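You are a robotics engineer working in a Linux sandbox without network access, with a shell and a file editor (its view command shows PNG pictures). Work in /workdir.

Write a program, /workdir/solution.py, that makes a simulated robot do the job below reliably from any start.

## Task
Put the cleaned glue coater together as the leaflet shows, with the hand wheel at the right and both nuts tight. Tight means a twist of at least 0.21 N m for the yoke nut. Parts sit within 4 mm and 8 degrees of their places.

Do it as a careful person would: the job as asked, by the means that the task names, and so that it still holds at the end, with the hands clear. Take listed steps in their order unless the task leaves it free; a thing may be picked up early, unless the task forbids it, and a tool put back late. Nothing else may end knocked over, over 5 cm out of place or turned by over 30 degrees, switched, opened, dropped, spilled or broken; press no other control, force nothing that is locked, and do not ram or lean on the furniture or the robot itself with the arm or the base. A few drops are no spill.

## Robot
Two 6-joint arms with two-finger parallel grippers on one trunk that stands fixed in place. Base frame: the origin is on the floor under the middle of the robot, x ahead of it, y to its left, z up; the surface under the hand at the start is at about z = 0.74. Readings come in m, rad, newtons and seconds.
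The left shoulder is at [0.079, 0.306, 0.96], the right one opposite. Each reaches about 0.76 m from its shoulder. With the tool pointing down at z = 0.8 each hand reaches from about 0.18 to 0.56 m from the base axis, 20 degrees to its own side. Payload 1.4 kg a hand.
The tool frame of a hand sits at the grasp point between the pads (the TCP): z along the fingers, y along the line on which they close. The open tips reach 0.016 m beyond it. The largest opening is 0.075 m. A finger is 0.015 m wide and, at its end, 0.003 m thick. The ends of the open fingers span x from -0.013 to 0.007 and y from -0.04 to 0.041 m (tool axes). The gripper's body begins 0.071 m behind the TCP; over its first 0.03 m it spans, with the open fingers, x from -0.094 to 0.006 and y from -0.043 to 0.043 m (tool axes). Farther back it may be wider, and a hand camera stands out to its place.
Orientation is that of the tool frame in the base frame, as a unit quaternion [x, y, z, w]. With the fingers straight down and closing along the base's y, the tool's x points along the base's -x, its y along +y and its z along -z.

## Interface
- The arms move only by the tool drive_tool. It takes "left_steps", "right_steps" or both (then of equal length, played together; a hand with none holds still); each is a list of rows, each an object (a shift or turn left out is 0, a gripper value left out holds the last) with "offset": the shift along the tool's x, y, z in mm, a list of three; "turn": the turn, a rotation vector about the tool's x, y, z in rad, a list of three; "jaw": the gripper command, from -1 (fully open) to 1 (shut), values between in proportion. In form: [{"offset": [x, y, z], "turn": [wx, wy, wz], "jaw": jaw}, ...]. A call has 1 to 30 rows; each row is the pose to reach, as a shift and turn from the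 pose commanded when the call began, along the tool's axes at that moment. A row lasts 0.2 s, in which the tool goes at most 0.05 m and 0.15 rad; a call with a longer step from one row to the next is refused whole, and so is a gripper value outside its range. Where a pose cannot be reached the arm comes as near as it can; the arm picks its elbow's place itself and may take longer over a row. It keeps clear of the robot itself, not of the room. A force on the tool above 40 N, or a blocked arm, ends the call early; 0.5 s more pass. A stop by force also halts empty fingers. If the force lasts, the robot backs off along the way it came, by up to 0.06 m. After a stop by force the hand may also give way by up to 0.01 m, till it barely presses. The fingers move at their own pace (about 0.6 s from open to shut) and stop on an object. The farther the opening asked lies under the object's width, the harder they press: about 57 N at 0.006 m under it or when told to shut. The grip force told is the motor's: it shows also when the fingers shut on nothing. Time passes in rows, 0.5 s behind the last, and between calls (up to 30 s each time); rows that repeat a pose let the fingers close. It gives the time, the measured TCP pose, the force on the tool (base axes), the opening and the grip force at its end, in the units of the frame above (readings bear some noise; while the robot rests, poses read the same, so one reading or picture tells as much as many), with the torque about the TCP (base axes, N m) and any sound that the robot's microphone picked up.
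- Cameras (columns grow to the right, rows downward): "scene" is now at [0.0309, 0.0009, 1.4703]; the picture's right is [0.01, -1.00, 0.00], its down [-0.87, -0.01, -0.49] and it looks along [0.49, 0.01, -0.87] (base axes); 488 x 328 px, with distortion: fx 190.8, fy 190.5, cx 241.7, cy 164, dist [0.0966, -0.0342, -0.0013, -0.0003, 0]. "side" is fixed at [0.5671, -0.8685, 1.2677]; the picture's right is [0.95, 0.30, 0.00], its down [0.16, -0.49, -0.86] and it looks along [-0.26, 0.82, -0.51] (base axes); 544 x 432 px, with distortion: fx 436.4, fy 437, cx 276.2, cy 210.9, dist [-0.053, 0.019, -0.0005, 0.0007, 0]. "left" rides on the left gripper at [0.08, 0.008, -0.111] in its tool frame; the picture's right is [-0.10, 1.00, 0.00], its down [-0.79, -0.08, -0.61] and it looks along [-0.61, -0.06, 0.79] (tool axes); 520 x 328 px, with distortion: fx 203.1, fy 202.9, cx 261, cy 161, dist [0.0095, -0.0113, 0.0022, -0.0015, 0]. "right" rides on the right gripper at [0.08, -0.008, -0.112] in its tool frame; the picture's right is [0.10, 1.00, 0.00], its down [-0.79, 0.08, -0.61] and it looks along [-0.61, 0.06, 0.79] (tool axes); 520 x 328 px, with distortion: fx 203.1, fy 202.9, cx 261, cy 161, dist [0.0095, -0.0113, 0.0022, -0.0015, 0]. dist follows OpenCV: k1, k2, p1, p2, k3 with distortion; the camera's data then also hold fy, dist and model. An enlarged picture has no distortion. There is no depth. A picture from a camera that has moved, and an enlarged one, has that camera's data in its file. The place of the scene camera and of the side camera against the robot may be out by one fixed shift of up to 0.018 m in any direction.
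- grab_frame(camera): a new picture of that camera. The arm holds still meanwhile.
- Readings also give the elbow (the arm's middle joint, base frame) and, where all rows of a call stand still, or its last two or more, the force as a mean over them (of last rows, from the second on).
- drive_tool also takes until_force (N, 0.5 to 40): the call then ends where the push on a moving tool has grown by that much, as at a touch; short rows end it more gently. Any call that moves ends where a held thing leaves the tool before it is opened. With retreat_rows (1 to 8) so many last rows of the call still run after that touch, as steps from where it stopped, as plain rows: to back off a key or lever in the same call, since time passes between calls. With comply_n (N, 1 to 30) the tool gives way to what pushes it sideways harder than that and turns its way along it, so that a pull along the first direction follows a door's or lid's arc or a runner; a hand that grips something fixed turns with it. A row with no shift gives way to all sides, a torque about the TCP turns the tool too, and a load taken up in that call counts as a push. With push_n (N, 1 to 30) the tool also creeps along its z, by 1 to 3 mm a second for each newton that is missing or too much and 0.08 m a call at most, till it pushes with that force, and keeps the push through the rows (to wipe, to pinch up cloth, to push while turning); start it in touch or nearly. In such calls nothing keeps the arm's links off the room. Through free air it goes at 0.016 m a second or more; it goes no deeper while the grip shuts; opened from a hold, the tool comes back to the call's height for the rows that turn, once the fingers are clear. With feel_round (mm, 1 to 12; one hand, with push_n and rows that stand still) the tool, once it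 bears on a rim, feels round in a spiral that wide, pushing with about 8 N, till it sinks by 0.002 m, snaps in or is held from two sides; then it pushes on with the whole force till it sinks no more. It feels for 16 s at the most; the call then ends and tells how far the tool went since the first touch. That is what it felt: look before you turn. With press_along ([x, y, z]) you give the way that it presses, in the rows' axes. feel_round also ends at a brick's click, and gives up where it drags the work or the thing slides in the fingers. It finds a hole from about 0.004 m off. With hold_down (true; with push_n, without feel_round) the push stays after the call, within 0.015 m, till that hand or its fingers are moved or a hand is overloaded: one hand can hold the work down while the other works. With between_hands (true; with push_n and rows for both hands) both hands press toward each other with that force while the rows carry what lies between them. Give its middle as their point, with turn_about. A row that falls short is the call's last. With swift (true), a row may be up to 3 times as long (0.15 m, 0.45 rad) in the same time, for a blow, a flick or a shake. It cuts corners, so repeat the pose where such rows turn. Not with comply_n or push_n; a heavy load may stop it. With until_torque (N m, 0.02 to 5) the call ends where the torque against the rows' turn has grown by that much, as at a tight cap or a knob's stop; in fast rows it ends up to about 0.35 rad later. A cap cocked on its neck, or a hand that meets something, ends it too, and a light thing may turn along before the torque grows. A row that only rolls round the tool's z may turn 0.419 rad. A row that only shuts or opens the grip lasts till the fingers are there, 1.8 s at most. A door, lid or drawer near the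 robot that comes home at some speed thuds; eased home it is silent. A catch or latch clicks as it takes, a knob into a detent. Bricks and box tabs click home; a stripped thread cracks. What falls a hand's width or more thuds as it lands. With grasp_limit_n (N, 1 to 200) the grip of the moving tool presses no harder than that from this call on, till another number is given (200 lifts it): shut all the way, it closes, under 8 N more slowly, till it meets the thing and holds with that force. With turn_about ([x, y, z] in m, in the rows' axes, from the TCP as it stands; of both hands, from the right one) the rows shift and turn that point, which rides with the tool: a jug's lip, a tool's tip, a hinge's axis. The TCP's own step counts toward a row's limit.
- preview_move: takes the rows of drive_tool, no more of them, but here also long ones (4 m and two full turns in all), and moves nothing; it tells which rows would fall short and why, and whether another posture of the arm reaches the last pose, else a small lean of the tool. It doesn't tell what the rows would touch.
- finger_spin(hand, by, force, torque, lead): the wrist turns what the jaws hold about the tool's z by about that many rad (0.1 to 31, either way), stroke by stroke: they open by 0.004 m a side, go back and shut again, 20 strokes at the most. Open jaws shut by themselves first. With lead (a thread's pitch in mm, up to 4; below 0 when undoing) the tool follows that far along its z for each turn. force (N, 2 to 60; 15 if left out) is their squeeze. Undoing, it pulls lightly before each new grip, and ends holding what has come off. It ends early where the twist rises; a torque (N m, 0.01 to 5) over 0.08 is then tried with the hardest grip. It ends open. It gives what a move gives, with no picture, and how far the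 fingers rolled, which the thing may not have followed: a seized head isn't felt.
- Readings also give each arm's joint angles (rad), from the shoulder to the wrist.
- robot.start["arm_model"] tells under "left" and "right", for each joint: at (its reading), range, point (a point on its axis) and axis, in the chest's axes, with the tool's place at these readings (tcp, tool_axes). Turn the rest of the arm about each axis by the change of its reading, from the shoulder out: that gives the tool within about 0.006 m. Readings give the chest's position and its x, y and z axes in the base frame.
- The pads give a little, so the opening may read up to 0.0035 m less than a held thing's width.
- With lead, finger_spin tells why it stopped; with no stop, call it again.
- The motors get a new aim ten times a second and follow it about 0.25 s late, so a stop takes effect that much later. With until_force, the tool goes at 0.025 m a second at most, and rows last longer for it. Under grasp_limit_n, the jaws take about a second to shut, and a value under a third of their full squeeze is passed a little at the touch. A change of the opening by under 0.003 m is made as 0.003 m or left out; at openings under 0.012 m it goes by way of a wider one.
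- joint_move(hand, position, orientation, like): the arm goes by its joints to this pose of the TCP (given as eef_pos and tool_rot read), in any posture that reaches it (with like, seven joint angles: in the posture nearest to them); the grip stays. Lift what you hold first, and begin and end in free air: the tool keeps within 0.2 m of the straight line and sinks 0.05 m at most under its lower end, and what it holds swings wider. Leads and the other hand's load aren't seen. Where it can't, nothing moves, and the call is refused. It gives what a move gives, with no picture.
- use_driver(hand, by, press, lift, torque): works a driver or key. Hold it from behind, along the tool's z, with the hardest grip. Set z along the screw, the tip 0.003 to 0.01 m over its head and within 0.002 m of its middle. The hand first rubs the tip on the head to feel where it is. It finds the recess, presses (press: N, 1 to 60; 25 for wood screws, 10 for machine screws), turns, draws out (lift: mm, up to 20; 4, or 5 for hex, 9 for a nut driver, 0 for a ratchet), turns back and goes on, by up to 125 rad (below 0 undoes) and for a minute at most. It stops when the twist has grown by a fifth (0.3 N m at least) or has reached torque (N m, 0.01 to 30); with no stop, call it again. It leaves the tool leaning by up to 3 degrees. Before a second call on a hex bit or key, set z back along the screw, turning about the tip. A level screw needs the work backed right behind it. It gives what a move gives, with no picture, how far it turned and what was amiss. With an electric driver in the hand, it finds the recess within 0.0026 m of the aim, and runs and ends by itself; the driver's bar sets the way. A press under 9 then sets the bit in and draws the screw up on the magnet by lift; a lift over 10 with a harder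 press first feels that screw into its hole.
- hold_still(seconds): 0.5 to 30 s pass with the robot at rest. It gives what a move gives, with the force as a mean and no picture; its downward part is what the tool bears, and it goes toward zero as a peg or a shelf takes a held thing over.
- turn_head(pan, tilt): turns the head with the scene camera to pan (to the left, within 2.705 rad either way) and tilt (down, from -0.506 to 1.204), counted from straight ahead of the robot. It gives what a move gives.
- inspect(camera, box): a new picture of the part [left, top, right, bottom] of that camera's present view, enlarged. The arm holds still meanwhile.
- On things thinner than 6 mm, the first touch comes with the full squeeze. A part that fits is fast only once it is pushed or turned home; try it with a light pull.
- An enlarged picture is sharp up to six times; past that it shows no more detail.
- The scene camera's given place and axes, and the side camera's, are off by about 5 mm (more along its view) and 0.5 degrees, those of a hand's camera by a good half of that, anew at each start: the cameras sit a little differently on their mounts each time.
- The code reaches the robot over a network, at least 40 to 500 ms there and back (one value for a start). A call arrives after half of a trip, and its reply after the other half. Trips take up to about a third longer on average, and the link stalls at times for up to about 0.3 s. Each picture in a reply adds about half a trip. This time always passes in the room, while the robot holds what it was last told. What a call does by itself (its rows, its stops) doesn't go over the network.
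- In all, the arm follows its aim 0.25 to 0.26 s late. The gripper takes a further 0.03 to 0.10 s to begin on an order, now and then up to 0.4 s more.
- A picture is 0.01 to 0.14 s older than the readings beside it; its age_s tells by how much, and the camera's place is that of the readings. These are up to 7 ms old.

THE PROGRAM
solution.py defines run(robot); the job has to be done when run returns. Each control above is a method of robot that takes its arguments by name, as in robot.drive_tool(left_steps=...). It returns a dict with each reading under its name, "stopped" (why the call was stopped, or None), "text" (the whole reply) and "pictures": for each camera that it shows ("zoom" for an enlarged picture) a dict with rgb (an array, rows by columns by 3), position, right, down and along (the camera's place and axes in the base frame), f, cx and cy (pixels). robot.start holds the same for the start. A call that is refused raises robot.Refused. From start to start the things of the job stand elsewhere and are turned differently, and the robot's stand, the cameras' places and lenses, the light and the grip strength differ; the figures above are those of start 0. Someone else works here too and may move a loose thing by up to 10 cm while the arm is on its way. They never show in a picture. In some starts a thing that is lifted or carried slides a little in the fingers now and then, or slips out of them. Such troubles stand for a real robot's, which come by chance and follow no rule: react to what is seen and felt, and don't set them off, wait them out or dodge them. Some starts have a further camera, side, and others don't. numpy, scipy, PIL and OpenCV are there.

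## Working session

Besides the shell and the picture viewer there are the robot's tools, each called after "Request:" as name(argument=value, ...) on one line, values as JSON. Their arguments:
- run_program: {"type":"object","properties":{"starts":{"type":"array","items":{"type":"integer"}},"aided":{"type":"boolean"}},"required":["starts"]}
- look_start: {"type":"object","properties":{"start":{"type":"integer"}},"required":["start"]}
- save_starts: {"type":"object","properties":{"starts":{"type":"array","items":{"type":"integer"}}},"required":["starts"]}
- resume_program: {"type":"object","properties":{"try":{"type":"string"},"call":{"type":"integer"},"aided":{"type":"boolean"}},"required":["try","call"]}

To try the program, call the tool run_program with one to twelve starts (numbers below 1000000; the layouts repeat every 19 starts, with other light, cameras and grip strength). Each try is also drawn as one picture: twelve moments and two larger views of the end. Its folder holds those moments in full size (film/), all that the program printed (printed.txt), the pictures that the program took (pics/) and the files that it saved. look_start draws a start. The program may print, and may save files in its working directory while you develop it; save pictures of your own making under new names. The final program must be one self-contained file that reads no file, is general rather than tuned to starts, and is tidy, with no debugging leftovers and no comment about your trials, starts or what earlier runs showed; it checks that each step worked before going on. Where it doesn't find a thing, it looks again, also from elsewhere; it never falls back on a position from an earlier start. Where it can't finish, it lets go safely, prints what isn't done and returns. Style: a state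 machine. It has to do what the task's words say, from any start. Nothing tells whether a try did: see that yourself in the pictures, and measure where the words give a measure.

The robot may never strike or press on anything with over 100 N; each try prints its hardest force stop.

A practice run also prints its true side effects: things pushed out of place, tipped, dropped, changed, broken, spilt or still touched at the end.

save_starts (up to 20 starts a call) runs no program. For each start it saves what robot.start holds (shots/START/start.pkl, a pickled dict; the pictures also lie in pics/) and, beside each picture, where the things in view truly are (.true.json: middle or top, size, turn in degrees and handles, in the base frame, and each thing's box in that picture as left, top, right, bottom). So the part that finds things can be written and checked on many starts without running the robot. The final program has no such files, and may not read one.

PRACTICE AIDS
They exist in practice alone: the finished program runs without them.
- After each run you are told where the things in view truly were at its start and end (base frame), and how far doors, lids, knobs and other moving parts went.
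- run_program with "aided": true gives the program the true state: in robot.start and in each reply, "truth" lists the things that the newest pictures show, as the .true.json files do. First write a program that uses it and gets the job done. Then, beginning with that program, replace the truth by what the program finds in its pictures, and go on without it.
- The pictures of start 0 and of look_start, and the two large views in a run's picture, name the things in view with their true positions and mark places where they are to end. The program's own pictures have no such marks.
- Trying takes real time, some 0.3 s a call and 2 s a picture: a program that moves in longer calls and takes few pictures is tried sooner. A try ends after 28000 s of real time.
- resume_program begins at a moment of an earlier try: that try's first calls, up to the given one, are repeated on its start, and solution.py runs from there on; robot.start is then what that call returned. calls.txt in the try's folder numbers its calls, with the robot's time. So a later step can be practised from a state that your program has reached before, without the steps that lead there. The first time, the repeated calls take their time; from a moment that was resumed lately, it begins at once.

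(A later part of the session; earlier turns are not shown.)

Request:
run_program(starts=[58,67,76,80,81,83,84,87,91,94,88], aided=true)

```text
start 58: the program ran to its end; ended at 2128 s after 1088 calls; force stops 0; side effects: none; picture: runs/037_start58/film.png
truly, at the start (base frame, m): coater frame middle [0.485, 0.103, 0.814], turned -90.0 degrees; glue trough middle [0.308, 0.561, 0.76], turned 125.0 degrees; feed table middle [0.318, 0.332, 0.773], turned -179.0 degrees; steel roller middle [0.426, 0.404, 0.777], turned -90.0 degrees; rubber roller middle [0.506, 0.415, 0.777], turned -90.0 degrees; yoke middle [0.58, 0.405, 0.761], turned -90.0 degrees; lower bearing middle [0.317, -0.335, 0.757], turned 0.0 degrees; middle bearing middle [0.329, -0.285, 0.77], turned -101.0 degrees; upper bearing middle [0.316, -0.21, 0.761], turned -119.0 degrees; spring sleeve middle [0.487, -0.346, 0.759], turned 164.0 degrees; lower bearing middle [0.424, -0.083, 0.757], turned 20.0 degrees; middle bearing middle [0.387, -0.323, 0.77], turned -173.0 degrees; upper bearing middle [0.426, -0.225, 0.761], turned -113.0 degrees; spring sleeve middle [0.467, -0.287, 0.759], turned 23.0 degrees; yoke nut middle [0.779, -0.187, 0.748], turned -57.0 degrees; yoke nut middle [0.575, -0.252, 0.757], turned 157.0 degrees
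truly, at the end (base frame, m): coater frame middle [0.395, 0.082, 0.814], turned -90.0 degrees; glue trough middle [0.412, 0.082, 0.765], turned -89.0 degrees; feed table middle [0.359, 0.083, 0.778], turned 89.0 degrees; steel roller middle [0.413, 0.071, 0.784], turned -90.0 degrees; rubber roller middle [0.413, 0.082, 0.825], turned 90.0 degrees; yoke middle [0.413, 0.083, 0.867], turned -90.0 degrees; lower bearing middle [0.412, 0.004, 0.776], turned -90.0 degrees; middle bearing middle [0.413, 0.161, 0.805], turned -90.0 degrees; upper bearing middle [0.413, 0.16, 0.838], turned 90.0 degrees; spring sleeve middle [0.412, 0.004, 0.851], turned 71.0 degrees; lower bearing middle [0.414, 0.161, 0.776], turned -90.0 degrees; middle bearing middle [0.412, 0.004, 0.805], turned -90.0 degrees; upper bearing middle [0.412, 0.004, 0.838], turned -90.0 degrees; spring sleeve middle [0.413, 0.16, 0.851], turned 130.0 degrees; yoke nut middle [0.391, 0.161, 0.879], turned -32.0 degrees; yoke nut middle [0.434, 0.004, 0.879], turned 123.0 degrees
The glue coater is together and both nuts are tight.

start 67: the program ran to its end; ended at 2458 s after 1039 calls; force stops 0; side effects: none; picture: runs/037_start67/film.png
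truly, at the start (base frame, m): coater frame middle [0.508, 0.06, 0.814], turned -83.0 degrees; glue trough middle [0.365, 0.421, 0.76], turned -115.0 degrees; feed table middle [0.396, 0.259, 0.773], turned 60.0 degrees; steel roller middle [0.478, 0.376, 0.777], turned -88.0 degrees; rubber roller middle [0.557, 0.39, 0.777], turned -88.0 degrees; yoke middle [0.632, 0.383, 0.761], turned -88.0 degrees; lower bearing middle [0.455, -0.169, 0.757], turned -55.0 degrees; middle bearing middle [0.342, -0.203, 0.77], turned -4.0 degrees; upper bearing middle [0.384, -0.294, 0.761], turned -49.0 degrees; spring sleeve middle [0.533, -0.402, 0.747], turned -16.0 degrees; lower bearing middle [0.538, -0.085, 0.757], turned -40.0 degrees; middle bearing middle [0.515, -0.195, 0.77], turned -90.0 degrees; upper bearing middle [0.492, -0.301, 0.761], turned -125.0 degrees; spring sleeve middle [0.584, -0.329, 0.759], turned -106.0 degrees; yoke nut middle [0.575, -0.209, 0.757], turned -125.0 degrees; yoke nut middle [0.657, -0.229, 0.757], turned -9.0 degrees
truly, at the end (base frame, m): coater frame middle [0.379, 0.051, 0.814], turned -82.0 degrees; glue trough middle [0.398, 0.054, 0.765], turned 98.0 degrees; feed table middle [0.343, 0.046, 0.778], turned -82.0 degrees; steel roller middle [0.399, 0.043, 0.784], turned -82.0 degrees; rubber roller middle [0.397, 0.055, 0.825], turned 98.0 degrees; yoke middle [0.398, 0.054, 0.867], turned -82.0 degrees; lower bearing middle [0.408, -0.024, 0.776], turned -82.0 degrees; middle bearing middle [0.408, -0.024, 0.805], turned -82.0 degrees; upper bearing middle [0.386, 0.131, 0.838], turned -82.0 degrees; spring sleeve middle [0.386, 0.131, 0.851], turned 167.0 degrees; lower bearing middle [0.387, 0.132, 0.776], turned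 -82.0 degrees; middle bearing middle [0.387, 0.132, 0.805], turned -82.0 degrees; upper bearing middle [0.407, -0.023, 0.838], turned -82.0 degrees; spring sleeve middle [0.407, -0.023, 0.851], turned -127.0 degrees; yoke nut middle [0.429, -0.021, 0.879], turned 87.0 degrees; yoke nut middle [0.365, 0.128, 0.879], turned -23.0 degrees
fit: the sleeve does not go in
The glue coater is together and both nuts are tight.

start 76: the program ran to its end; ended at 1964 s after 1045 calls; force stops 0; side effects: none; picture: runs/037_start76/film.png
truly, at the start (base frame, m): coater frame middle [0.49, -0.004, 0.814], turned -97.0 degrees; glue trough middle [0.324, 0.408, 0.76], turned -63.0 degrees; feed table middle [0.293, 0.121, 0.769], turned 88.0 degrees; steel roller middle [0.428, 0.317, 0.777], turned -90.0 degrees; rubber roller middle [0.508, 0.329, 0.777], turned -90.0 degrees; yoke middle [0.583, 0.319, 0.761], turned -90.0 degrees; lower bearing middle [0.541, -0.454, 0.752], turned -121.0 degrees; middle bearing middle [0.372, -0.301, 0.77], turned -124.0 degrees; upper bearing middle [0.314, -0.261, 0.761], turned 171.0 degrees; spring sleeve middle [0.335, -0.398, 0.759], turned -100.0 degrees; lower bearing middle [0.472, -0.147, 0.757], turned 149.0 degrees; middle bearing middle [0.466, -0.435, 0.77], turned -47.0 degrees; upper bearing middle [0.476, -0.287, 0.761], turned -69.0 degrees; spring sleeve middle [0.442, -0.364, 0.759], turned -99.0 degrees; yoke nut middle [0.633, -0.232, 0.749], turned 88.0 degrees; yoke nut middle [0.555, -0.283, 0.757], turned -125.0 degrees
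truly, at the end (base frame, m): coater frame middle [0.399, 0.006, 0.814], turned -97.0 degrees; glue trough middle [0.416, 0.003, 0.765], turned 84.0 degrees; feed table middle [0.363, 0.011, 0.778], turned 83.0 degrees; steel roller middle [0.415, -0.006, 0.784], turned -97.0 degrees; rubber roller middle [0.416, 0.005, 0.825], turned 83.0 degrees; yoke middle [0.417, 0.003, 0.867], turned -97.0 degrees; middle bearing middle [0.426, 0.081, 0.805], turned -97.0 degrees; upper bearing middle [0.406, -0.073, 0.838], turned -97.0 degrees; spring sleeve middle [0.406, -0.073, 0.851], turned 13.0 degrees; lower bearing middle [0.406, -0.074, 0.776], turned 83.0 degrees; middle bearing middle [0.406, -0.074, 0.805], turned -97.0 degrees; upper bearing middle [0.427, 0.081, 0.838], turned -97.0 degrees; yoke nut middle [0.428, -0.077, 0.879], turned 144.0 degrees; yoke nut middle [0.405, 0.084, 0.879], turned -122.0 degrees
take: the yoke has slipped
fit: the yoke has slipped
The glue coater is together and both nuts are tight.

start 80: the program ran to its end; ended at 2222 s after 1073 calls; force stops 0; side effects: none; picture: runs/037_start80/film.png
truly, at the start (base frame, m): coater frame middle [0.477, 0.113, 0.814], turned 121.0 degrees; glue trough middle [0.312, 0.54, 0.76], turned -111.0 degrees; feed table middle [0.306, 0.324, 0.773], turned -139.0 degrees; steel roller middle [0.426, 0.404, 0.777], turned -90.0 degrees; rubber roller middle [0.506, 0.415, 0.777], turned -90.0 degrees; yoke middle [0.58, 0.405, 0.761], turned -90.0 degrees; lower bearing middle [0.359, -0.144, 0.757], turned -159.0 degrees; middle bearing middle [0.304, -0.31, 0.77], turned 28.0 degrees; upper bearing middle [0.33, -0.193, 0.761], turned 97.0 degrees; spring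 sleeve middle [0.428, -0.32, 0.759], turned 76.0 degrees; lower bearing middle [0.46, -0.083, 0.757], turned -132.0 degrees; middle bearing middle [0.392, -0.222, 0.77], turned -179.0 degrees; upper bearing middle [0.527, -0.198, 0.761], turned 16.0 degrees; spring sleeve middle [0.407, -0.275, 0.759], turned 50.0 degrees; yoke nut middle [0.593, -0.251, 0.757], turned -134.0 degrees; yoke nut middle [0.637, -0.307, 0.752], turned -71.0 degrees
truly, at the end (base frame, m): coater frame middle [0.406, 0.106, 0.814], turned 124.0 degrees; glue trough middle [0.391, 0.095, 0.765], turned 124.0 degrees; feed table middle [0.436, 0.126, 0.778], turned 123.0 degrees; steel roller middle [0.387, 0.104, 0.784], turned 124.0 degrees; rubber roller middle [0.392, 0.096, 0.825], turned 123.0 degrees; yoke middle [0.392, 0.097, 0.867], turned -56.0 degrees; lower bearing middle [0.435, 0.031, 0.776], turned 124.0 degrees; middle bearing middle [0.348, 0.162, 0.805], turned 123.0 degrees; upper bearing middle [0.349, 0.161, 0.838], turned -57.0 degrees; spring sleeve middle [0.349, 0.16, 0.851], turned 19.0 degrees; lower bearing middle [0.348, 0.162, 0.776], turned -56.0 degrees; middle bearing middle [0.435, 0.031, 0.805], turned 124.0 degrees; upper bearing middle [0.434, 0.031, 0.838], turned 123.0 degrees; spring sleeve middle [0.433, 0.031, 0.851], turned -20.0 degrees; yoke nut middle [0.33, 0.149, 0.879], turned 112.0 degrees; yoke nut middle [0.453, 0.043, 0.879], turned -12.0 degrees
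fit: the steel roller has slipped
take: the steel roller has slipped
take: the nut is not where it was
The glue coater is together and both nuts are tight.

start 81: the program ran to its end; ended at 2305 s after 1035 calls; force stops 0; side effects: none; picture: runs/037_start81/film.png
truly, at the start (base frame, m): coater frame middle [0.508, 0.062, 0.814], turned -103.0 degrees; glue trough middle [0.38, 0.43, 0.76], turned -90.0 degrees; feed table middle [0.361, 0.292, 0.773], turned 8.0 degrees; steel roller middle [0.476, 0.354, 0.777], turned -90.0 degrees; rubber roller middle [0.556, 0.365, 0.777], turned -90.0 degrees; yoke middle [0.63, 0.355, 0.761], turned -90.0 degrees; lower bearing middle [0.571, -0.383, 0.757], turned -97.0 degrees; middle bearing middle [0.365, -0.268, 0.77], turned 43.0 degrees; upper bearing middle [0.392, -0.368, 0.761], turned -24.0 degrees; spring sleeve middle [0.344, -0.137, 0.759], turned -39.0 degrees; lower bearing middle [0.546, -0.096, 0.757], turned -118.0 degrees; middle bearing middle [0.471, -0.365, 0.77], turned -38.0 degrees; upper bearing middle [0.447, -0.278, 0.761], turned 119.0 degrees; spring sleeve middle [0.558, -0.259, 0.759], turned -38.0 degrees; yoke nut middle [0.681, -0.172, 0.752], turned -71.0 degrees; yoke nut middle [0.761, -0.206, 0.748], turned -145.0 degrees
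truly, at the end (base frame, m): coater frame middle [0.386, 0.057, 0.814], turned -102.0 degrees; glue trough middle [0.403, 0.053, 0.765], turned 79.0 degrees; feed table middle [0.352, 0.065, 0.778], turned -102.0 degrees; steel roller middle [0.402, 0.044, 0.784], turned -102.0 degrees; rubber roller middle [0.404, 0.054, 0.825], turned 78.0 degrees; yoke middle [0.404, 0.054, 0.867], turned -102.0 degrees; lower bearing middle [0.388, -0.023, 0.776], turned -102.0 degrees; middle bearing middle [0.388, -0.024, 0.805], turned 78.0 degrees; upper bearing middle [0.388, -0.023, 0.838], turned -102.0 degrees; spring sleeve middle [0.387, -0.023, 0.851], turned -169.0 degrees; middle bearing middle [0.42, 0.13, 0.805], turned -102.0 degrees; upper bearing middle [0.42, 0.13, 0.838], turned 79.0 degrees; spring sleeve middle [0.42, 0.13, 0.851], turned -123.0 degrees; yoke nut middle [0.398, 0.134, 0.879], turned 168.0 degrees; yoke nut middle [0.41, -0.027, 0.879], turned -117.0 degrees
inspect: the middle bearing is not where it was
The glue coater is together and both nuts are tight.

start 83: the program ran to its end; ended at 2365 s after 1097 calls; force stops 0; side effects: none; picture: runs/037_start83/film.png
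truly, at the start (base frame, m): coater frame middle [0.474, 0.114, 0.814], turned -80.0 degrees; glue trough middle [0.318, 0.427, 0.76], turned 7.0 degrees; feed table middle [0.339, 0.209, 0.757], turned -150.0 degrees; steel roller middle [0.426, 0.404, 0.777], turned -90.0 degrees; rubber roller middle [0.506, 0.415, 0.777], turned -90.0 degrees; yoke middle [0.58, 0.405, 0.761], turned -90.0 degrees; lower bearing middle [0.38, -0.323, 0.757], turned 33.0 degrees; middle bearing middle [0.31, -0.329, 0.77], turned -108.0 degrees; upper bearing middle [0.303, -0.187, 0.761], turned -1.0 degrees; spring sleeve middle [0.279, -0.097, 0.75], turned -30.0 degrees; lower bearing middle [0.439, -0.112, 0.757], turned -31.0 degrees; middle bearing middle [0.498, -0.335, 0.77], turned -70.0 degrees; upper bearing middle [0.498, -0.18, 0.761], turned -143.0 degrees; spring sleeve middle [0.414, -0.184, 0.759], turned 10.0 degrees; yoke nut middle [0.613, -0.171, 0.757], turned 49.0 degrees; yoke nut middle [0.602, -0.298, 0.757], turned -104.0 degrees
truly, at the end (base frame, m): coater frame middle [0.385, 0.106, 0.814], turned -79.0 degrees; glue trough middle [0.404, 0.108, 0.765], turned -79.0 degrees; feed table middle [0.349, 0.099, 0.778], turned 101.0 degrees; steel roller middle [0.404, 0.099, 0.784], turned -79.0 degrees; rubber roller middle [0.402, 0.111, 0.825], turned 100.0 degrees; yoke middle [0.403, 0.109, 0.867], turned -79.0 degrees; lower bearing middle [0.417, 0.032, 0.776], turned 101.0 degrees; middle bearing middle [0.388, 0.186, 0.805], turned -80.0 degrees; upper bearing middle [0.417, 0.032, 0.838], turned -79.0 degrees; spring sleeve middle [0.388, 0.186, 0.851], turned -12.0 degrees; lower bearing middle [0.388, 0.185, 0.776], turned -79.0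 degrees; middle bearing middle [0.417, 0.032, 0.805], turned -80.0 degrees; upper bearing middle [0.388, 0.186, 0.838], turned -79.0 degrees; spring sleeve middle [0.417, 0.032, 0.851], turned -98.0 degrees; yoke nut middle [0.367, 0.181, 0.879], turned 79.0 degrees; yoke nut middle [0.439, 0.036, 0.879], turned -95.0 degrees
fit: the lower bearing has slipped
fit: the yoke has slipped
take: the nut has slipped
The glue coater is together and both nuts are tight.

start 84: the program ran to its end; ended at 2294 s after 1201 calls; force stops 0; side effects: none; picture: runs/037_start84/film.png
truly, at the start (base frame, m): coater frame middle [0.559, -0.006, 0.814], turned 150.0 degrees; glue trough middle [0.43, 0.38, 0.76], turned -90.0 degrees; feed table middle [0.393, 0.189, 0.773], turned 86.0 degrees; steel roller middle [0.526, 0.304, 0.777], turned -90.0 degrees; rubber roller middle [0.606, 0.315, 0.777], turned -90.0 degrees; yoke middle [0.68, 0.305, 0.761], turned -90.0 degrees; lower bearing middle [0.409, -0.183, 0.757], turned -167.0 degrees; middle bearing middle [0.563, -0.468, 0.75], turned -102.0 degrees; upper bearing middle [0.421, -0.383, 0.761], turned 135.0 degrees; spring sleeve middle [0.401, -0.231, 0.759], turned -88.0 degrees; lower bearing middle [0.545, -0.149, 0.757], turned 67.0 degrees; middle bearing middle [0.517, -0.258, 0.77], turned -113.0 degrees; upper bearing middle [0.506, -0.363, 0.761], turned 174.0 degrees; spring sleeve middle [0.609, -0.312, 0.759], turned 89.0 degrees; yoke nut middle [0.687, -0.215, 0.757], turned -64.0 degrees; yoke nut middle [0.768, -0.301, 0.748], turned -73.0 degrees
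truly, at the end (base frame, m): coater frame middle [0.478, 0.008, 0.814], turned 153.0 degrees; glue trough middle [0.469, -0.007, 0.765], turned 153.0 degrees; feed table middle [0.493, 0.04, 0.778], turned 153.0 degrees; steel roller middle [0.458, -0.002, 0.784], turned 153.0 degrees; rubber roller middle [0.468, -0.007, 0.825], turned -27.0 degrees; yoke middle [0.47, -0.007, 0.867], turned 153.0 degrees; lower bearing middle [0.4, 0.028, 0.776], turned 153.0 degrees; middle bearing middle [0.539, -0.043, 0.805], turned -27.0 degrees; upper bearing middle [0.538, -0.043, 0.838], turned 153.0 degrees; spring sleeve middle [0.4, 0.028, 0.851], turned -95.0 degrees; lower bearing middle [0.539, -0.043, 0.776], turned 153.0 degrees; middle bearing middle [0.4, 0.028, 0.805], turned -27.0 degrees; upper bearing middle [0.4, 0.028, 0.838], turned -27.0 degrees; spring sleeve middle [0.538, -0.044, 0.851], turned 102.0 degrees; yoke nut middle [0.39, 0.008, 0.879], turned 6.0 degrees; yoke nut middle [0.549, -0.024, 0.879], turned -33.0 degrees
The glue coater is together and both nuts are tight.

start 87: the program ran to its end; ended at 2061 s after 1003 calls; force stops 0; side effects: none; picture: runs/037_start87/film.png
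truly, at the start (base frame, m): coater frame middle [0.499, 0.113, 0.814], turned -1.0 degrees; glue trough middle [0.324, 0.551, 0.757], turned 3.0 degrees; feed table middle [0.301, 0.294, 0.773], turned 98.0 degrees; steel roller middle [0.43, 0.382, 0.777], turned -90.0 degrees; rubber roller middle [0.51, 0.393, 0.777], turned -90.0 degrees; yoke middle [0.584, 0.383, 0.761], turned -90.0 degrees; lower bearing middle [0.3, -0.164, 0.757], turned -178.0 degrees; middle bearing middle [0.588, -0.322, 0.77], turned 36.0 degrees; upper bearing middle [0.396, -0.348, 0.759], turned 128.0 degrees; spring sleeve middle [0.289, -0.075, 0.759], turned -49.0 degrees; lower bearing middle [0.439, -0.076, 0.757], turned -44.0 degrees; middle bearing middle [0.331, -0.331, 0.77], turned -35.0 degrees; upper bearing middle [0.419, -0.253, 0.761], turned -153.0 degrees; spring sleeve middle [0.475, -0.231, 0.759], turned -135.0 degrees; yoke nut middle [0.705, -0.155, 0.748], turned 88.0 degrees; yoke nut middle [0.538, -0.195, 0.757], turned 30.0 degrees
truly, at the end (base frame, m): coater frame middle [0.409, 0.061, 0.814], turned 1.0 degrees; glue trough middle [0.409, 0.08, 0.765], turned 1.0 degrees; feed table middle [0.409, 0.025, 0.778], turned 2.0 degrees; steel roller middle [0.417, 0.08, 0.784], turned 1.0 degrees; rubber roller middle [0.407, 0.079, 0.825], turned -179.0 degrees; yoke middle [0.408, 0.08, 0.867], turned -179.0 degrees; lower bearing middle [0.33, 0.078, 0.776], turned -179.0 degrees; middle bearing middle [0.487, 0.081, 0.805], turned -179.0 degrees; upper bearing middle [0.486, 0.081, 0.838], turned 1.0 degrees; spring sleeve middle [0.33, 0.078, 0.851], turned -22.0 degrees; lower bearing middle [0.486, 0.081, 0.776], turned 1.0 degrees;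 middle bearing middle [0.33, 0.078, 0.805], turned 1.0 degrees; upper bearing middle [0.33, 0.078, 0.838], turned 1.0 degrees; spring sleeve middle [0.485, 0.081, 0.851], turned 137.0 degrees; yoke nut middle [0.486, 0.103, 0.879], turned 111.0 degrees; yoke nut middle [0.331, 0.056, 0.879], turned 164.0 degrees
The glue coater is together and both nuts are tight.

start 91: the program ran to its end; ended at 2117 s after 1076 calls; force stops 0; side effects: none; picture: runs/037_start91/film.png
truly, at the start (base frame, m): coater frame middle [0.55, 0.053, 0.814], turned 156.0 degrees; glue trough middle [0.367, 0.51, 0.76], turned 166.0 degrees; feed table middle [0.346, 0.266, 0.773], turned -120.0 degrees; steel roller middle [0.477, 0.357, 0.777], turned -91.0 degrees; rubber roller middle [0.557, 0.366, 0.777], turned -91.0 degrees; yoke middle [0.631, 0.355, 0.761], turned -91.0 degrees; lower bearing middle [0.393, -0.227, 0.757], turned 133.0 degrees; middle bearing middle [0.332, -0.217, 0.77], turned 155.0 degrees; upper bearing middle [0.49, -0.215, 0.761], turned 1.0 degrees; spring sleeve middle [0.337, -0.142, 0.759], turned -48.0 degrees; lower bearing middle [0.488, -0.157, 0.757], turned 123.0 degrees; middle bearing middle [0.608, -0.377, 0.77], turned 140.0 degrees; upper bearing middle [0.461, -0.359, 0.761], turned 7.0 degrees; spring sleeve middle [0.496, -0.304, 0.759], turned -116.0 degrees; yoke nut middle [0.607, -0.202, 0.757], turned 86.0 degrees; yoke nut middle [0.639, -0.253, 0.757], turned -39.0 degrees
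truly, at the end (base frame, m): coater frame middle [0.421, 0.05, 0.814], turned 155.0 degrees; glue trough middle [0.414, 0.035, 0.765], turned 154.0 degrees; feed table middle [0.436, 0.083, 0.778], turned 154.0 degrees; steel roller middle [0.402, 0.039, 0.784], turned 155.0 degrees; rubber roller middle [0.414, 0.034, 0.825], turned 154.0 degrees; yoke middle [0.413, 0.035, 0.867], turned 154.0 degrees; lower bearing middle [0.484, 0.0, 0.776], turned 155.0 degrees; middle bearing middle [0.484, 0.0, 0.805], turned 154.0 degrees; upper bearing middle [0.342, 0.068, 0.838], turned -26.0 degrees; spring sleeve middle [0.342, 0.068, 0.851], turned -175.0 degrees; lower bearing middle [0.342, 0.068, 0.776], turned 155.0 degrees; middle bearing middle [0.343, 0.068, 0.805], turned -26.0 degrees; upper bearing middle [0.483, 0.0, 0.838], turned 154.0 degrees; spring sleeve middle [0.483, 0.0, 0.851], turned -138.0 degrees; yoke nut middle [0.334, 0.048, 0.879], turned 78.0 degrees; yoke nut middle [0.493, 0.021, 0.879], turned -57.0 degrees
screw: the left arm was stopped: out of reach
The glue coater is together and both nuts are tight.

start 94: the program ran to its end; ended at 2210 s after 943 calls; force stops 0; side effects: none; picture: runs/037_start94/film.png
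truly, at the start (base frame, m): coater frame middle [0.556, 0.047, 0.814], turned -99.0 degrees; glue trough middle [0.371, 0.407, 0.76], turned 38.0 degrees; feed table middle [0.371, 0.203, 0.773], turned -100.0 degrees; steel roller middle [0.476, 0.354, 0.777], turned -90.0 degrees; rubber roller middle [0.556, 0.365, 0.777], turned -90.0 degrees; yoke middle [0.63, 0.355, 0.761], turned -90.0 degrees; lower bearing middle [0.517, -0.394, 0.755], turned -128.0 degrees; middle bearing middle [0.473, -0.202, 0.77], turned -174.0 degrees; upper bearing middle [0.368, -0.175, 0.761], turned -98.0 degrees; spring sleeve middle [0.339, -0.399, 0.75], turned -92.0 degrees; lower bearing middle [0.534, -0.098, 0.757], turned -82.0 degrees; middle bearing middle [0.43, -0.201, 0.77], turned -146.0 degrees; upper bearing middle [0.492, -0.251, 0.761], turned 147.0 degrees; spring sleeve middle [0.507, -0.298, 0.759], turned -138.0 degrees; yoke nut middle [0.601, -0.232, 0.757], turned 117.0 degrees; yoke nut middle [0.611, -0.356, 0.757], turned -125.0 degrees
truly, at the end (base frame, m): coater frame middle [0.382, 0.051, 0.814], turned -98.0 degrees; glue trough middle [0.399, 0.048, 0.765], turned -97.0 degrees; feed table middle [0.346, 0.056, 0.778], turned -98.0 degrees; steel roller middle [0.399, 0.039, 0.784], turned -98.0 degrees; rubber roller middle [0.4, 0.049, 0.825], turned 82.0 degrees; yoke middle [0.4, 0.049, 0.867], turned -98.0 degrees; middle bearing middle [0.411, 0.126, 0.805], turned 82.0 degrees; upper bearing middle [0.41, 0.125, 0.838], turned 82.0 degrees; spring sleeve middle [0.39, -0.029, 0.851], turned 18.0 degrees; lower bearing middle [0.411, 0.126, 0.776], turned -98.0 degrees; middle bearing middle [0.389, -0.03, 0.805], turned -98.0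 degrees; upper bearing middle [0.39, -0.029, 0.838], turned 82.0 degrees; spring sleeve middle [0.41, 0.125, 0.851], turned -81.0 degrees; yoke nut middle [0.411, -0.032, 0.879], turned 100.0 degrees; yoke nut middle [0.389, 0.128, 0.879], turned -153.0 degrees
The glue coater is together and both nuts are tight.

start 88: the program ran to its end; ended at 283 s after 184 calls; force stops 0; side effects: none; picture: runs/037_start88/film.png
truly, at the start (base frame, m): coater frame middle [0.555, 0.015, 0.814], turned -90.0 degrees; glue trough middle [0.374, 0.444, 0.76], turned 104.0 degrees; feed table middle [0.37, 0.126, 0.769], turned 102.0 degrees; steel roller middle [0.48, 0.325, 0.777], turned -87.0 degrees; rubber roller middle [0.559, 0.34, 0.777], turned -87.0 degrees; yoke middle [0.634, 0.334, 0.761], turned -87.0 degrees; lower bearing middle [0.531, -0.43, 0.757], turned 99.0 degrees; middle bearing middle [0.343, -0.199, 0.77], turned 53.0 degrees; upper bearing middle [0.417, -0.232, 0.761], turned 85.0 degrees; spring sleeve middle [0.466, -0.243, 0.759], turned -39.0 degrees; lower bearing middle [0.525, -0.154, 0.757], turned 110.0 degrees; middle bearing middle [0.366, -0.341, 0.77], turned -151.0 degrees; upper bearing middle [0.48, -0.316, 0.761], turned 72.0 degrees; spring sleeve middle [0.524, -0.326, 0.759], turned -128.0 degrees; yoke nut middle [0.634, -0.177, 0.757], turned -10.0 degrees; yoke nut middle [0.641, -0.233, 0.757], turned 18.0 degrees
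truly, at the end (base frame, m): coater frame middle [0.555, 0.015, 0.814], turned -90.0 degrees; glue trough middle [0.374, 0.444, 0.76], turned 104.0 degrees; feed table middle [0.389, 0.247, 0.778], turned 180.0 degrees; steel roller middle [0.48, 0.325, 0.777], turned -87.0 degrees; rubber roller middle [0.559, 0.34, 0.777], turned -87.0 degrees; yoke middle [0.634, 0.334, 0.761], turned -87.0 degrees; lower bearing middle [0.531, -0.43, 0.757], turned 99.0 degrees; middle bearing middle [0.343, -0.199, 0.77], turned 53.0 degrees; upper bearing middle [0.417, -0.232, 0.761], turned 85.0 degrees; spring sleeve middle [0.466, -0.243, 0.759], turned -39.0 degrees; lower bearing middle [0.525, -0.154, 0.757], turned 110.0 degrees; middle bearing middle [0.366, -0.341, 0.77], turned -151.0 degrees; upper bearing middle [0.48, -0.316, 0.761], turned 72.0 degrees; spring sleeve middle [0.524, -0.326, 0.759], turned -128.0 degrees; yoke nut middle [0.634, -0.177, 0.757], turned -10.0 degrees; yoke nut middle [0.641, -0.233, 0.757], turned 18.0 degrees
choose: no way is found to bring the trough to its place
choose: no way is found to bring the trough to its place
choose: no way is found to bring the trough to its place
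choose: no way is found to bring the trough to its place
choose: no way is found to bring the trough to its place
choose: no way is found to bring the trough to its place
choose: no way is found to bring the trough to its place
Not done: trough, lower bearing, lower bearing, steel roller, middle bearing, middle bearing, rubber roller, upper bearing, upper bearing, sleeve, sleeve, yoke, nut, nut, feed table
```

```bash
cd /workdir; cat runs/037_start88/notes.txt | cut -c1-220 | head -80
```

```text
0 STATE SURVEY
21 spot frame 0.73 [0.58  0.007 0.749] -90.09
21 mat 0.81 [ 0.507 -0.288  0.739] 5.59
21 mat 0.72 [0.518 0.321 0.739] 2.66
21   candidate rubber roller 1.02 0.73 0.74 0.17 [0.569 0.333 0.777]
21   candidate yoke 1.24 0.89 0.83 0.12 [0.643 0.326 0.761]
21   candidate steel roller 0.37 0.25 0.51 0.27 [0.372 0.418 0.777]
21   candidate steel roller 1.01 0.71 0.67 0.06 [0.489 0.329 0.776]
21   candidate trough 1.01 0.65 0.71 0.0 [0.384 0.437 0.759]
21   candidate feed table 0.47 0.38 0.58 0.42 [0.379 0.435 0.777]
21   candidate feed table 0.09 0.48 0.0 0.28 [0.555 0.33  0.774]
21   candidate feed table 0.91 0.64 0.58 0.04 [0.377 0.12  0.77 ]
21 found yoke 1.24 [0.643 0.326 0.761]
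21 found rubber roller 1.02 [0.569 0.333 0.777]
21 found steel roller 1.01 [0.489 0.329 0.776]
21 found trough 1.01 [0.384 0.437 0.759]
21 found feed table 0.91 [0.377 0.12  0.77 ]
21   candidate sleeve 1.22 0.93 0.7 0.11 [ 0.472 -0.25   0.759]
21   candidate sleeve 1.18 0.91 0.69 0.14 [ 0.529 -0.333  0.759]
21   candidate middle bearing 0.72 0.66 0.37 0.25 [ 0.371 -0.348  0.77 ]
21   candidate middle bearing 0.86 0.69 0.45 0.11 [ 0.348 -0.204  0.772]
21   candidate middle bearing 0.28 0.27 0.22 0.2 [ 0.487 -0.331  0.759]
21   candidate middle bearing 0.29 0.28 0.23 0.21 [ 0.428 -0.239  0.765]
21   candidate middle bearing 0.24 0.25 0.18 0.16 [ 0.623 -0.233  0.77 ]
21   candidate upper bearing 0.93 0.7 0.59 0.14 [ 0.422 -0.239  0.761]
21   candidate upper bearing 0.86 0.69 0.58 0.23 [ 0.485 -0.324  0.761]
21   candidate nut 0.48 0.4 0.56 0.39 [ 0.521 -0.163  0.764]
21   candidate nut 0.44 0.45 0.38 0.4 [ 0.526 -0.423  0.762]
21   candidate nut 0.99 0.86 0.51 0.24 [ 0.64  -0.186  0.757]
21   candidate nut 0.95 0.85 0.45 0.25 [ 0.647 -0.241  0.757]
21   candidate lower bearing 0.93 0.72 0.59 0.16 [ 0.531 -0.161  0.757]
21   candidate lower bearing 0.93 0.71 0.58 0.14 [ 0.535 -0.438  0.757]
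21 found sleeve 1.22 [ 0.472 -0.25   0.759]
21 found sleeve 1.18 [ 0.529 -0.333  0.759]
21 found nut 0.99 [ 0.64  -0.186  0.757]
21 found nut 0.95 [ 0.647 -0.241  0.757]
21 found lower bearing 0.93 [ 0.531 -0.161  0.757]
21 found lower bearing 0.93 [ 0.535 -0.438  0.757]
21 found upper bearing 0.93 [ 0.422 -0.239  0.761]
21 found upper bearing 0.86 [ 0.485 -0.324  0.761]
21 found middle bearing 0.86 [ 0.348 -0.204  0.772]
21   candidate middle bearing 0.71 0.65 0.37 0.25 [ 0.371 -0.348  0.77 ]
21   candidate middle bearing -0.08 0.08 0.07 0.03 [0.661 0.095 0.761]
21   candidate middle bearing 0.24 0.18 0.19 0.05 [ 0.636 -0.235  0.759]
21   candidate middle bearing 0.18 0.32 0.09 0.09 [0.358 0.66  0.75 ]
21   candidate middle bearing 0.71 0.65 0.37 0.24 [ 0.371 -0.348  0.77 ]
21   candidate middle bearing 0.15 0.3 0.09 0.12 [0.361 0.665 0.75 ]
21   candidate middle bearing 0.52 0.37 0.31 0.01 [ 0.718 -0.105  0.756]
21   candidate middle bearing 0.31 0.41 0.09 0.01 [ 0.51  -0.147  0.767]
21 found middle bearing 0.72 [ 0.371 -0.348  0.77 ]
21 STATE CALIBRATE
28 calibrate right 0 0.71 [16.6  9.6  7.3 -1.2 -4.6  0.7]
30 calibrate right 1 0.73 [-7.4  5.2  7.8  0.8  0.   0.4]
33 calibrate right 2 0.83 [-4.3  4.5 -0.8  0.1  1.   0.6]
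36 calibrate right 3 0.74 [-1.3  3.2 -0.7  0.3 -0.4  0.2]
39 calibrate right 4 0.68 [-1.  -1.  -2.8 -0.4  0.5 -0.4]
41 calibrate right 5 0.76 [-1.8  1.  -2.4 -0.   0.   0.4]
43 calibrate right 6 0.72 [-3.7  4.4  0.5  0.2  0.1  0.1]
51 calibrate left 0 0.76 [-5.2 16.  -5.1  2.1 -1.1 -1.5]
53 calibrate left 1 0.75 [ -6.6 -10.6   4.   -1.3   0.6  -0.3]
56 calibrate left 2 0.78 [-6.  -4.3 -2.2 -0.8  0.9 -0.2]
59 calibrate left 3 0.73 [ 1.3 -1.7 -0.7 -0.3 -0.  -0.1]
62 calibrate left 4 0.72 [-1.3 -1.3  0.3 -0.1  0.1 -0. ]
65 calibrate left 5 0.79 [-0.7 -1.2  0.3 -0.2  0.2 -0. ]
67 calibrate left 6 0.79 [ 0.6  1.2  0.7 -0.   0.1  0.2]
70 follow frame 0.75 [-0.1  0.   0.2  0.   0.  -0. ]
70 STATE MAKE_ROOM
70 STATE TAKE
72 take feed table 0.71 [ 1.7 -0.2 -3.2 -0.1 -0.8 -0.9]
73   settled [ 0.6 -0.6 -0.6 -0.1 -0.2  0.1]
74   gap 43.6 44.0
76 grip 0.74 688.19 [-1.5 -0.2 -2.3 -0.2  0.2 -0.7]
76 STATE SET_DOWN
78 grip 0.74 659.96 [-0.8  0.3  1.  -0.4 -0.1 -0.3]
79 set down [ 0.2  1.  -1.   0.1 -0.2  0. ]
82 STATE CHOOSE
82 STATE MAKE_ROOM
82 STATE PULL
82 PULL [0.58  0.007 0.74 ] [0.39  0.027 0.74 ] None
83    TRUE [0.573 0.015 0.74 ] -90.0 0 believed [0.58  0.007 0.74 ] -90.09
```

```bash
cd /workdir; cat src/j_job.py
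```

```text
# ---------------------------------------------------------------- the job

class State(enum.Enum):
    (SURVEY, CALIBRATE, MAKE_ROOM, PULL, CHOOSE, INSPECT, RAKE, TAKE, SET_DOWN, FIT, CHECK, SCREW,
     RECOVER, SEARCH, FINISH, END) = range(16)


class Job:
    """The state machine.  Each state is a method that returns the next state."""

    PATIENCE = 14

    def __init__(self, robot):
        self.head = Head(robot)
        self.arms = [Arm(robot, hand) for hand in HANDS]
        self.arms[0].other, self.arms[1].other = self.arms[::-1]
        self.linkages = [arm.linkage for arm in self.arms]
        self.steps = leaflet_steps()
        self.bench = self.thing = self.seat = self.leg = self.berth = None
        self.calibrated = self.in_doubt = False
        self.detours = self.pulls = 0
        self.slack_nuts = []

    def run(self, state=State.SURVEY):
        while state is not State.END:
            checkpoint(self, state)
            try:
                state = getattr(self, state.name.lower())()
            except Trouble as trouble:
                print(f"{state.name.lower()}: {trouble}")
                note("TROUBLE", trouble)
                self.detours += 1
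                if isinstance(trouble, Lost) and trouble.thing:
                    self.bench.give_up(trouble.thing)
                elif state in (State.FIT, State.TAKE) and not isinstance(trouble, Slipped):
                    self.leg.shun(self.bench)
                if state is State.FINISH:
                    state = State.END
                else:
                    state = State.RECOVER if self.detours < self.PATIENCE + 4 else State.FINISH
        self.report()

    @property
    def arm(self):
        return self.arms[self.leg.arm]

    def free_arm(self, index):
        """An arm, once the other one is out of its way."""
        self.arms[1 - index].park(self.bench)
        return self.arms[index]

    def nearer_arm(self, place):
        return self.free_arm(int(np.argmin([norm(place - linkage.shoulder) for linkage in self.linkages])))

    def open_seats(self):
        """The free seats of the leaflet's next step."""
        return next((free for free in ([s for s in step if not s.thing] for step in self.steps) if free), [])

    def survey(self):
        """Finds the frame, the mats, the parts and what else stands in the way."""
        for arm in self.arms:
            arm.rise()
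        self.bench = self.head.survey()
        return State.CALIBRATE

    def calibrate(self):
        """Lets each arm learn its errors against the frame."""
        bench = self.bench
        for arm in self.arms:
            calibrate(arm, bench)
            arm.park(bench)
        if follow_frame(self.head.look(extent(FRAME.shape, bench.frame.T)), bench):
            raise Trouble("the frame has moved")
        self.calibrated, self.berth = True, berth(bench)
        return State.MAKE_ROOM

    def make_room(self):
        """Takes loose parts out of the way on which the frame slides into the arms' reach."""
        bench = self.bench
        if norm(self.berth[:3, 3] - bench.frame.place) > (20 + 8 * self.pulls) * MM and self.pulls < 3:
            reserved = swept(bench.frame.T, self.berth)
            way = cKDTree(reserved[:, :2])
            blocking = [t for t in bench.loose() if way.query(t.cloud[:, :2])[0].min() < 18 * MM]
            if self.clear_away(blocking, reserved):
                return State.TAKE
            if all(way.query(t.cloud[:, :2])[0].min() > 5 * MM for t in blocking):
                return State.PULL
        self.berth = None
        return State.CHOOSE

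    def clear_away(self, things, reserved):
        """Plans to take one of these things to a free spot off the reserved points; tells whether there is a way."""
        for thing in things:
            legs = plan_aside(self.bench, self.linkages, thing, reserved)
            if legs:
                self.thing, self.leg = thing, legs[0]
                return True
        return False

    def pull(self):
        """Slides the frame, which is too heavy to lift, toward the robot."""
        bench, self.thing = self.bench, self.bench.frame
        self.pulls += 1
        self.leg = plan_pull(bench, self.linkages, self.berth)
        note("PULL", bench.frame.place, self.berth[:3, 3], self.leg and (HANDS[self.leg.arm], self.leg.width, inv(bench.frame.T)[:3] @ self.leg.take[:, 3]))
        if not self.leg or not self.grasp():
            return State.MAKE_ROOM
        arm = self.arm
        start, force = arm.tool, 6.0
        goal = shifted(start, (self.berth[:3, 3] - bench.frame.place) * (1, 1, 0))
        way = unit(goal[:3, 3] - start[:3, 3])
        for _ in range(30):
            here = np.r_[arm.tool[:2, 3], start[2, 3]]
            left = goal[:3, 3] - here
            if left @ way < 6 * MM or force > 27:
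                break
            step = unit(left) * min(norm(left), 15 * MM)
            arm.press((pose(here + step, start[:3, :3]), force * unit(left) + 10 * EZ), pace=4 * MM)
            force += 150 * (here + step - arm.tool[:3, 3]) @ unit(left)
            note("  pull", force, mm(step_between(goal, arm.tool)))
        arm.relax()
        arm.relax()
        self.let_go(arm, self.leg.opening)
        find_frame(arm, bench)
        return State.MAKE_ROOM

    def choose(self):
        """Picks the leaflet's next part and the way to its seat."""
        bench, seats = self.bench, self.open_seats()
        if self.detours > self.PATIENCE or not (seats or self.slack_nuts):
            return State.FINISH
        if self.in_doubt:
            return State.SEARCH
        if self.berth is not None:
            return State.MAKE_ROOM
        if self.slack_nuts:
            return State.SCREW
        loose = bench.loose(seats[0].kind)
        if not loose:
            self.detours, bench.misses = self.detours + 2, []
            raise Lost(f"no {seats[0].kind.name} is in sight")
        for thing, seat in itertools.product(loose, seats):
            if not thing.inspected and norm(thing.place - apply(bench.frame.T, seat.at[:3, 3])) < 12 * MM:
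                self.thing, self.seat = thing, seat
                return State.CHECK
        plans = [(*plan(bench, self.linkages, thing, seats), thing) for thing in loose]
        legs, worth, self.thing = max(plans, key=lambda p: p[1] + 2 * (p[2] is self.thing))
        doubtful = self.thing.T[2, 2] < 0.8 and self.thing.kind in (LOWER, UPPER, NUT)
        if legs and (self.thing.inspected or not doubtful):
            self.leg = legs[0]
            note("PLAN", self.thing.kind.name, len(legs), HANDS[self.leg.arm], self.leg.width * 1000, worth, np.degrees(np.arccos(-self.leg.take[2, 2])), np.degrees(np.arccos(-self.leg.leave[2, 2])))
            return State.TAKE
        if not self.thing.inspected:
            return State.INSPECT
        self.detours += 1
        place = self.thing.place
        legs = plan_fetch(bench, self.linkages, self.thing) if self.thing.kind in SMALL_PARTS else None
        if legs and norm(legs[0].goal.T[:3, 3] - place) > 30 * MM:
            self.leg = legs[0]
            note("FETCH", HANDS[self.leg.arm], self.leg.goal.T[:3, 3])
            return State.TAKE
        if min(norm(place - linkage.shoulder) for linkage in self.linkages) > 0.62:
            return State.RAKE
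        if self.clear_away(*obstacles(bench, self.linkages, self.thing, seats)):
            return State.TAKE
        raise Trouble(f"no way is found to bring the {self.thing.kind.name} to its place")

    def inspect(self):
        """Looks at a loose part from close by and from two sides."""
        bench, thing = self.bench, self.thing
        arm, views = self.nearer_arm(thing.place), []
        for _ in tour(arm, bench, thing, 4):
            views.append(arm.look(extent(thing.kind.shape, thing.T), 40 * MM))
            if len(views) == 2:
                break
        found = recognise(views, bench, thing, 42 * MM)
        if found.share < 0.47:
            raise Lost(f"the {thing.kind.name} is not where it was", thing)
        thing.T, thing.inspected = found.T, True
        return State.CHOOSE

    def rake(self):
        """Drags a part that lies out of the fingers' reach nearer, with a fingertip on its top."""
        bench, thing = self.bench, self.thing
        way = plan_rake(bench, self.linkages, thing)
        if not way:
            raise Trouble(f"the {thing.kind.name} is out of reach")
        arm, touch, drag = self.free_arm(way[0]), way[1], way[2]
        note("RAKE", drag / MM, np.degrees(np.arccos(-touch[2, 2])), arm.linkage.joints(touch))
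        arm.opening = 0.0
        arm.travel(bench, shifted(touch, 20 * MM * EZ + 20 * MM * unit(drag)))
        found = recognise([arm.look(extent(thing.kind.shape, thing.T), 15 * MM)], bench, thing, 12 * MM)
        miss = found.T[:3, 3] - thing.place
        if found.share < 0.4 or norm(miss) > 15 * MM:
            raise Lost(f"the {thing.kind.name} is not where it was", thing)
        touch = shifted(touch, miss)
        arm.move(shifted(touch, 14 * MM * EZ), shifted(touch, 5 * MM * EZ), pace=4 * MM)
        arm.settle(shifted(touch, 5 * MM * EZ))
        note("  over", mm(step_between(touch, arm.tool)))
        arm.press((touch, -3 * EZ), pace=2 * MM)
        note("  touch", mm(step_between(touch, arm.tool)))
        arm.press((shifted(touch, drag), 2 * unit(drag) - 3 * EZ), pace=3 * MM)
        note("  dragged", mm(step_between(touch, arm.tool)))
        arm.press((shifted(arm.tool, 25 * MM * EZ), NO_PUSH))
        thing.T = shifted(found.T, 0.7 * drag)
        return State.INSPECT

    def grasp(self):
        """Looks at the thing from close by and shuts the fingers on it, unless it lies otherwise than planned."""
        bench, thing, leg = self.bench, self.thing, self.leg
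        arm, hold = self.free_arm(leg.arm), inv(thing.T) @ leg.take
        arm.opening = leg.opening
        arm.travel(bench, backed(leg.take, STAND_OFF))
        found = measure_loose(arm, bench, thing)
        miss = step_between(thing.T, found)
        thing.T = found
        if norm(miss[:3]) > 8 * MM or norm(miss[3:]) > 8 * DEG:
            self.detours += 0.5
            return False
        goal = thing.T @ hold
        arm.move(backed(goal, 35 * MM), backed(goal, 20 * MM), goal, pace=6 * MM)
        arm.settle(goal)
        note("  settled", mm(step_between(goal, arm.tool)))
        arm.grip = inv(arm.tool) @ thing.T
        arm.grip[1, 3] = inv(hold)[1, 3]
        arm.set_jaws(0.0)
        note("  gap", arm.gap / MM, leg.width / MM)
        arm.held, arm.held_gap = thing, arm.gap
        sound = abs(arm.gap - leg.width + 1 * MM) < 3.5 * MM if leg.start.kind is thing.kind else arm.gap > 5 * MM
        if not sound:
            self.let_go(arm, leg.opening)
            raise Trouble(f"the {thing.kind.name} does not sit right in the fingers")
        return True

    def let_go(self, arm, opening):
        if arm.held is self.bench.frame:
            self.bench.move_frame(level(arm.load))
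        else:
            arm.held.T, arm.held.inspected = arm.load, False
        arm.held = None
        arm.relax()
        arm.set_jaws(opening)
        if arm.gap < opening - 1.5 * MM:
            arm.set_jaws(arm.gap - 3 * MM)
        arm.withdraw()

    def take(self):
        """Picks the part up and measures it in the fingers."""
        if not self.grasp():
            return State.CHOOSE
        arm = self.arm
        arm.move(shifted(arm.tool, self.leg.start.lift * EZ))
        view = arm.look(extent(self.thing.kind.shape, arm.load), 6 * MM)
        if not measure_grip(arm, self.bench, view, 2 * MM) and arm.gap < 3 * MM:
            raise Trouble(f"the {self.thing.kind.name} is not in the fingers")
        return State.FIT if isinstance(self.leg.goal, SeatStation) else State.SET_DOWN

    def put(self, arm, rest, tool):
        """Sets the held part down in a pose that the tool was to reach."""
        thing = arm.held
        goal = thing.kind.nearest(rest, tool @ arm.grip)
        if thing.kind.axis is not None:
            goal[:3, :3] = swing(tool[:3, :3] @ arm.grip[:3, :3] @ thing.kind.axis,
                                 goal[:3, :3] @ thing.kind.axis) @ tool[:3, :3] @ arm.grip[:3, :3]
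        arm.travel(self.bench, shifted(goal, LIFT * EZ) @ inv(arm.grip))
        measure_grip(arm, self.bench, arm.look(extent(thing.kind.shape, arm.load), 8 * MM), 1.5 * MM)
        arm.press((shifted(goal, -3 * MM * EZ) @ inv(arm.grip), NO_PUSH), pace=5 * MM)
        note("set down", mm(step_between(goal, arm.load)))
        self.let_go(arm, self.leg.opening)
        thing.T = shifted(goal, (thing.place - goal[:3, 3]) * (1, 1, 0))

    def set_down(self):
        self.put(self.arm, self.leg.goal.T, self.leg.leave)
        self.detours += 1
        return State.CHOOSE

    def fit(self):
        """Brings the held part into its seat and lets go of it."""
        fitting = Fitting(self.arm, self.bench, self.leg)
        fitting.enter()
        fitting.lower()
        self.let_go(self.arm, self.leg.width + fitting.seat.spare)
        self.seat = fitting.seat
        return State.CHECK

    def check(self):
        """Looks whether the part that was let go sits in its seat."""
        bench, thing, seat = self.bench, self.thing, self.seat
        seat.tries += 1
        busy = [arm for arm in self.arms if not arm.parked]
        T = find_in_seat(busy[0] if busy else self.free_arm(seat.tries % 2), bench, thing, seat)
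        if T is None:
            raise Lost(f"the {thing.kind.name} does not show in its seat", thing if seat.tries % 2 == 0 else None)
        if seat.off(inv(bench.frame.T) @ T) >= 1:
            note("NOT SEATED")
            thing.T, thing.inspected = T, True
            self.detours += 1
            return State.CHOOSE
        thing.seat, seat.thing, self.detours = seat, thing, 0
        thing.T = shifted(thing.T, (T[:3, 3] - thing.place) * (0.6, 0.6, 1 if thing.kind is NUT else 0.6))
        if thing.kind is NUT:
            self.slack_nuts = [seat] + [t.seat for t in bench.things if t.kind is NUT and t.seat and t is not thing]
        return State.CHOOSE

    def screw(self):
        """Tightens a nut; the first one is tried again after the second."""
        seat = self.slack_nuts[0]
        strokes = plan_strokes(self.bench, self.linkages, seat)
        if not strokes:
            raise Trouble("no arm can turn the nut")
        arm, tools = strokes[int(self.detours) % len(strokes)]
        note("STROKES", arm, len(tools), np.degrees(np.arccos(-tools[0, 2, 2])))
        Screwing(self.free_arm(arm), self.bench, seat, tools).tighten()
        self.detours = 0
        self.slack_nuts.pop(0)
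        return State.CHOOSE

    def recover(self):
        """Empties the hands and takes them clear of the work."""
        if not self.calibrated:
            return State.SURVEY
        self.in_doubt = True
        for arm in self.arms:
            if not arm.parked:
                self.empty(arm)
        return State.CHOOSE

    def empty(self, arm):
        """Sets down what a hand still holds, and draws the hand back."""
        bench, thing = self.bench, arm.held
        arm.relax()
        if thing is bench.frame:
            return self.let_go(arm, self.leg.opening)
        if thing and arm.gap < 3 * MM:
            view = arm.look(extent(thing.kind.shape, arm.load), 8 * MM)
            if self.leg.width > 6 * MM or not measure_grip(arm, bench, view, 2 * MM):
                bench.things.remove(thing)
                thing = arm.held = None
        if not thing:
            if arm.opening < arm.gap - 3 * MM:
                arm.set_jaws(min(arm.gap + 12 * MM, WIDEST))
            return arm.withdraw(35 * MM)
        lift = bench.frame.place[2] + STUD_TOP * MM + 10 * MM if bench.in_frame(arm.load) else TABLE_Z + LIFT
        arm.press((shifted(arm.tool, max(lift - thing.kind.lowest(arm.load), 0) * EZ), NO_PUSH), pace=5 * MM)
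        measure_grip(arm, bench, arm.look(extent(thing.kind.shape, arm.load), 10 * MM), 3 * MM)
        rest = plan_release(bench, arm.linkage, thing, arm.grip, self.leg.opening, self.leg.start.T)
        if not rest:
            raise Trouble(f"there is no place to set the {thing.kind.name} down")
        self.put(arm, *rest)

    def search(self):
        """Looks over the bench anew with the head and, for a part that it does not see, with the hands."""
        bench = self.bench
        for arm in self.arms:
            arm.park(bench)
        view = self.head.look(WORK_AREA.corners)
        if follow_frame(view, bench) and len(bench.assembly()) == 1:
            self.berth, self.pulls = berth(bench), 0
        suspects = review(view, bench)
        self.in_doubt, seats = False, self.open_seats()
        if not seats or bench.loose(seats[0].kind):
            return State.CHOOSE
        kind = seats[0].kind
        suspects = [(merit, thing) for merit, thing in suspects if thing.kind is kind]
        around = apply(bench.frame.T, np.array([(0, 0.1, 0), (0, -0.1, 0), (0.13, 0, 0), (-0.13, 0, 0)]))
        places = [*around, *(apply(T, (x, 0, 0)) for T in bench.mats for x in (-0.1, 0.12))]
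        for place in places * all(merit < 0.48 for merit, _ in suspects):
            arm = self.nearer_arm(place)
            for _ in tour(arm, bench, Thing(SLEEVE, pose(place + 0.02 * EZ)), 1, steep=3):
                scan = Scan(arm.look(place[None], 0.12), bench)
                scan.unknown *= silhouette(scan.view, SEARCH_AREA, pose(place))
                suspects += [found for found in scan.candidates(kind, 1) if scan.is_new(found[1])]
            if any(merit > 0.72 for merit, _ in suspects):
                break
        if not suspects:
            return State.CHOOSE
        self.thing = max(suspects, key=lambda s: s[0])[1]
        bench.things.append(self.thing)
        return State.INSPECT

    def finish(self):
        """Leaves both hands empty and clear of the work."""
        for arm in self.arms if self.bench else ():
            if arm.held:
                below = self.bench.height_of(arm.held.kind, arm.load) if arm.held is not self.bench.frame else 0
                for _ in range(int(below / (5 * MM)) + 2):
                    height = arm.tool[2, 3]
                    arm.press((shifted(arm.tool, -5 * MM * EZ), NO_PUSH))
                    if height - arm.tool[2, 3] < 1.5 * MM:
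                        break
                self.let_go(arm, self.leg.opening)
            arm.park(self.bench)
        return State.END

    def report(self):
        missing = [seat.kind.name for step in self.steps for seat in step if not seat.thing]
        missing += ["tightening a nut"] * len(self.slack_nuts)
        print("Not done: " + ", ".join(missing) if missing else "The glue coater is together and both nuts are tight.")
```

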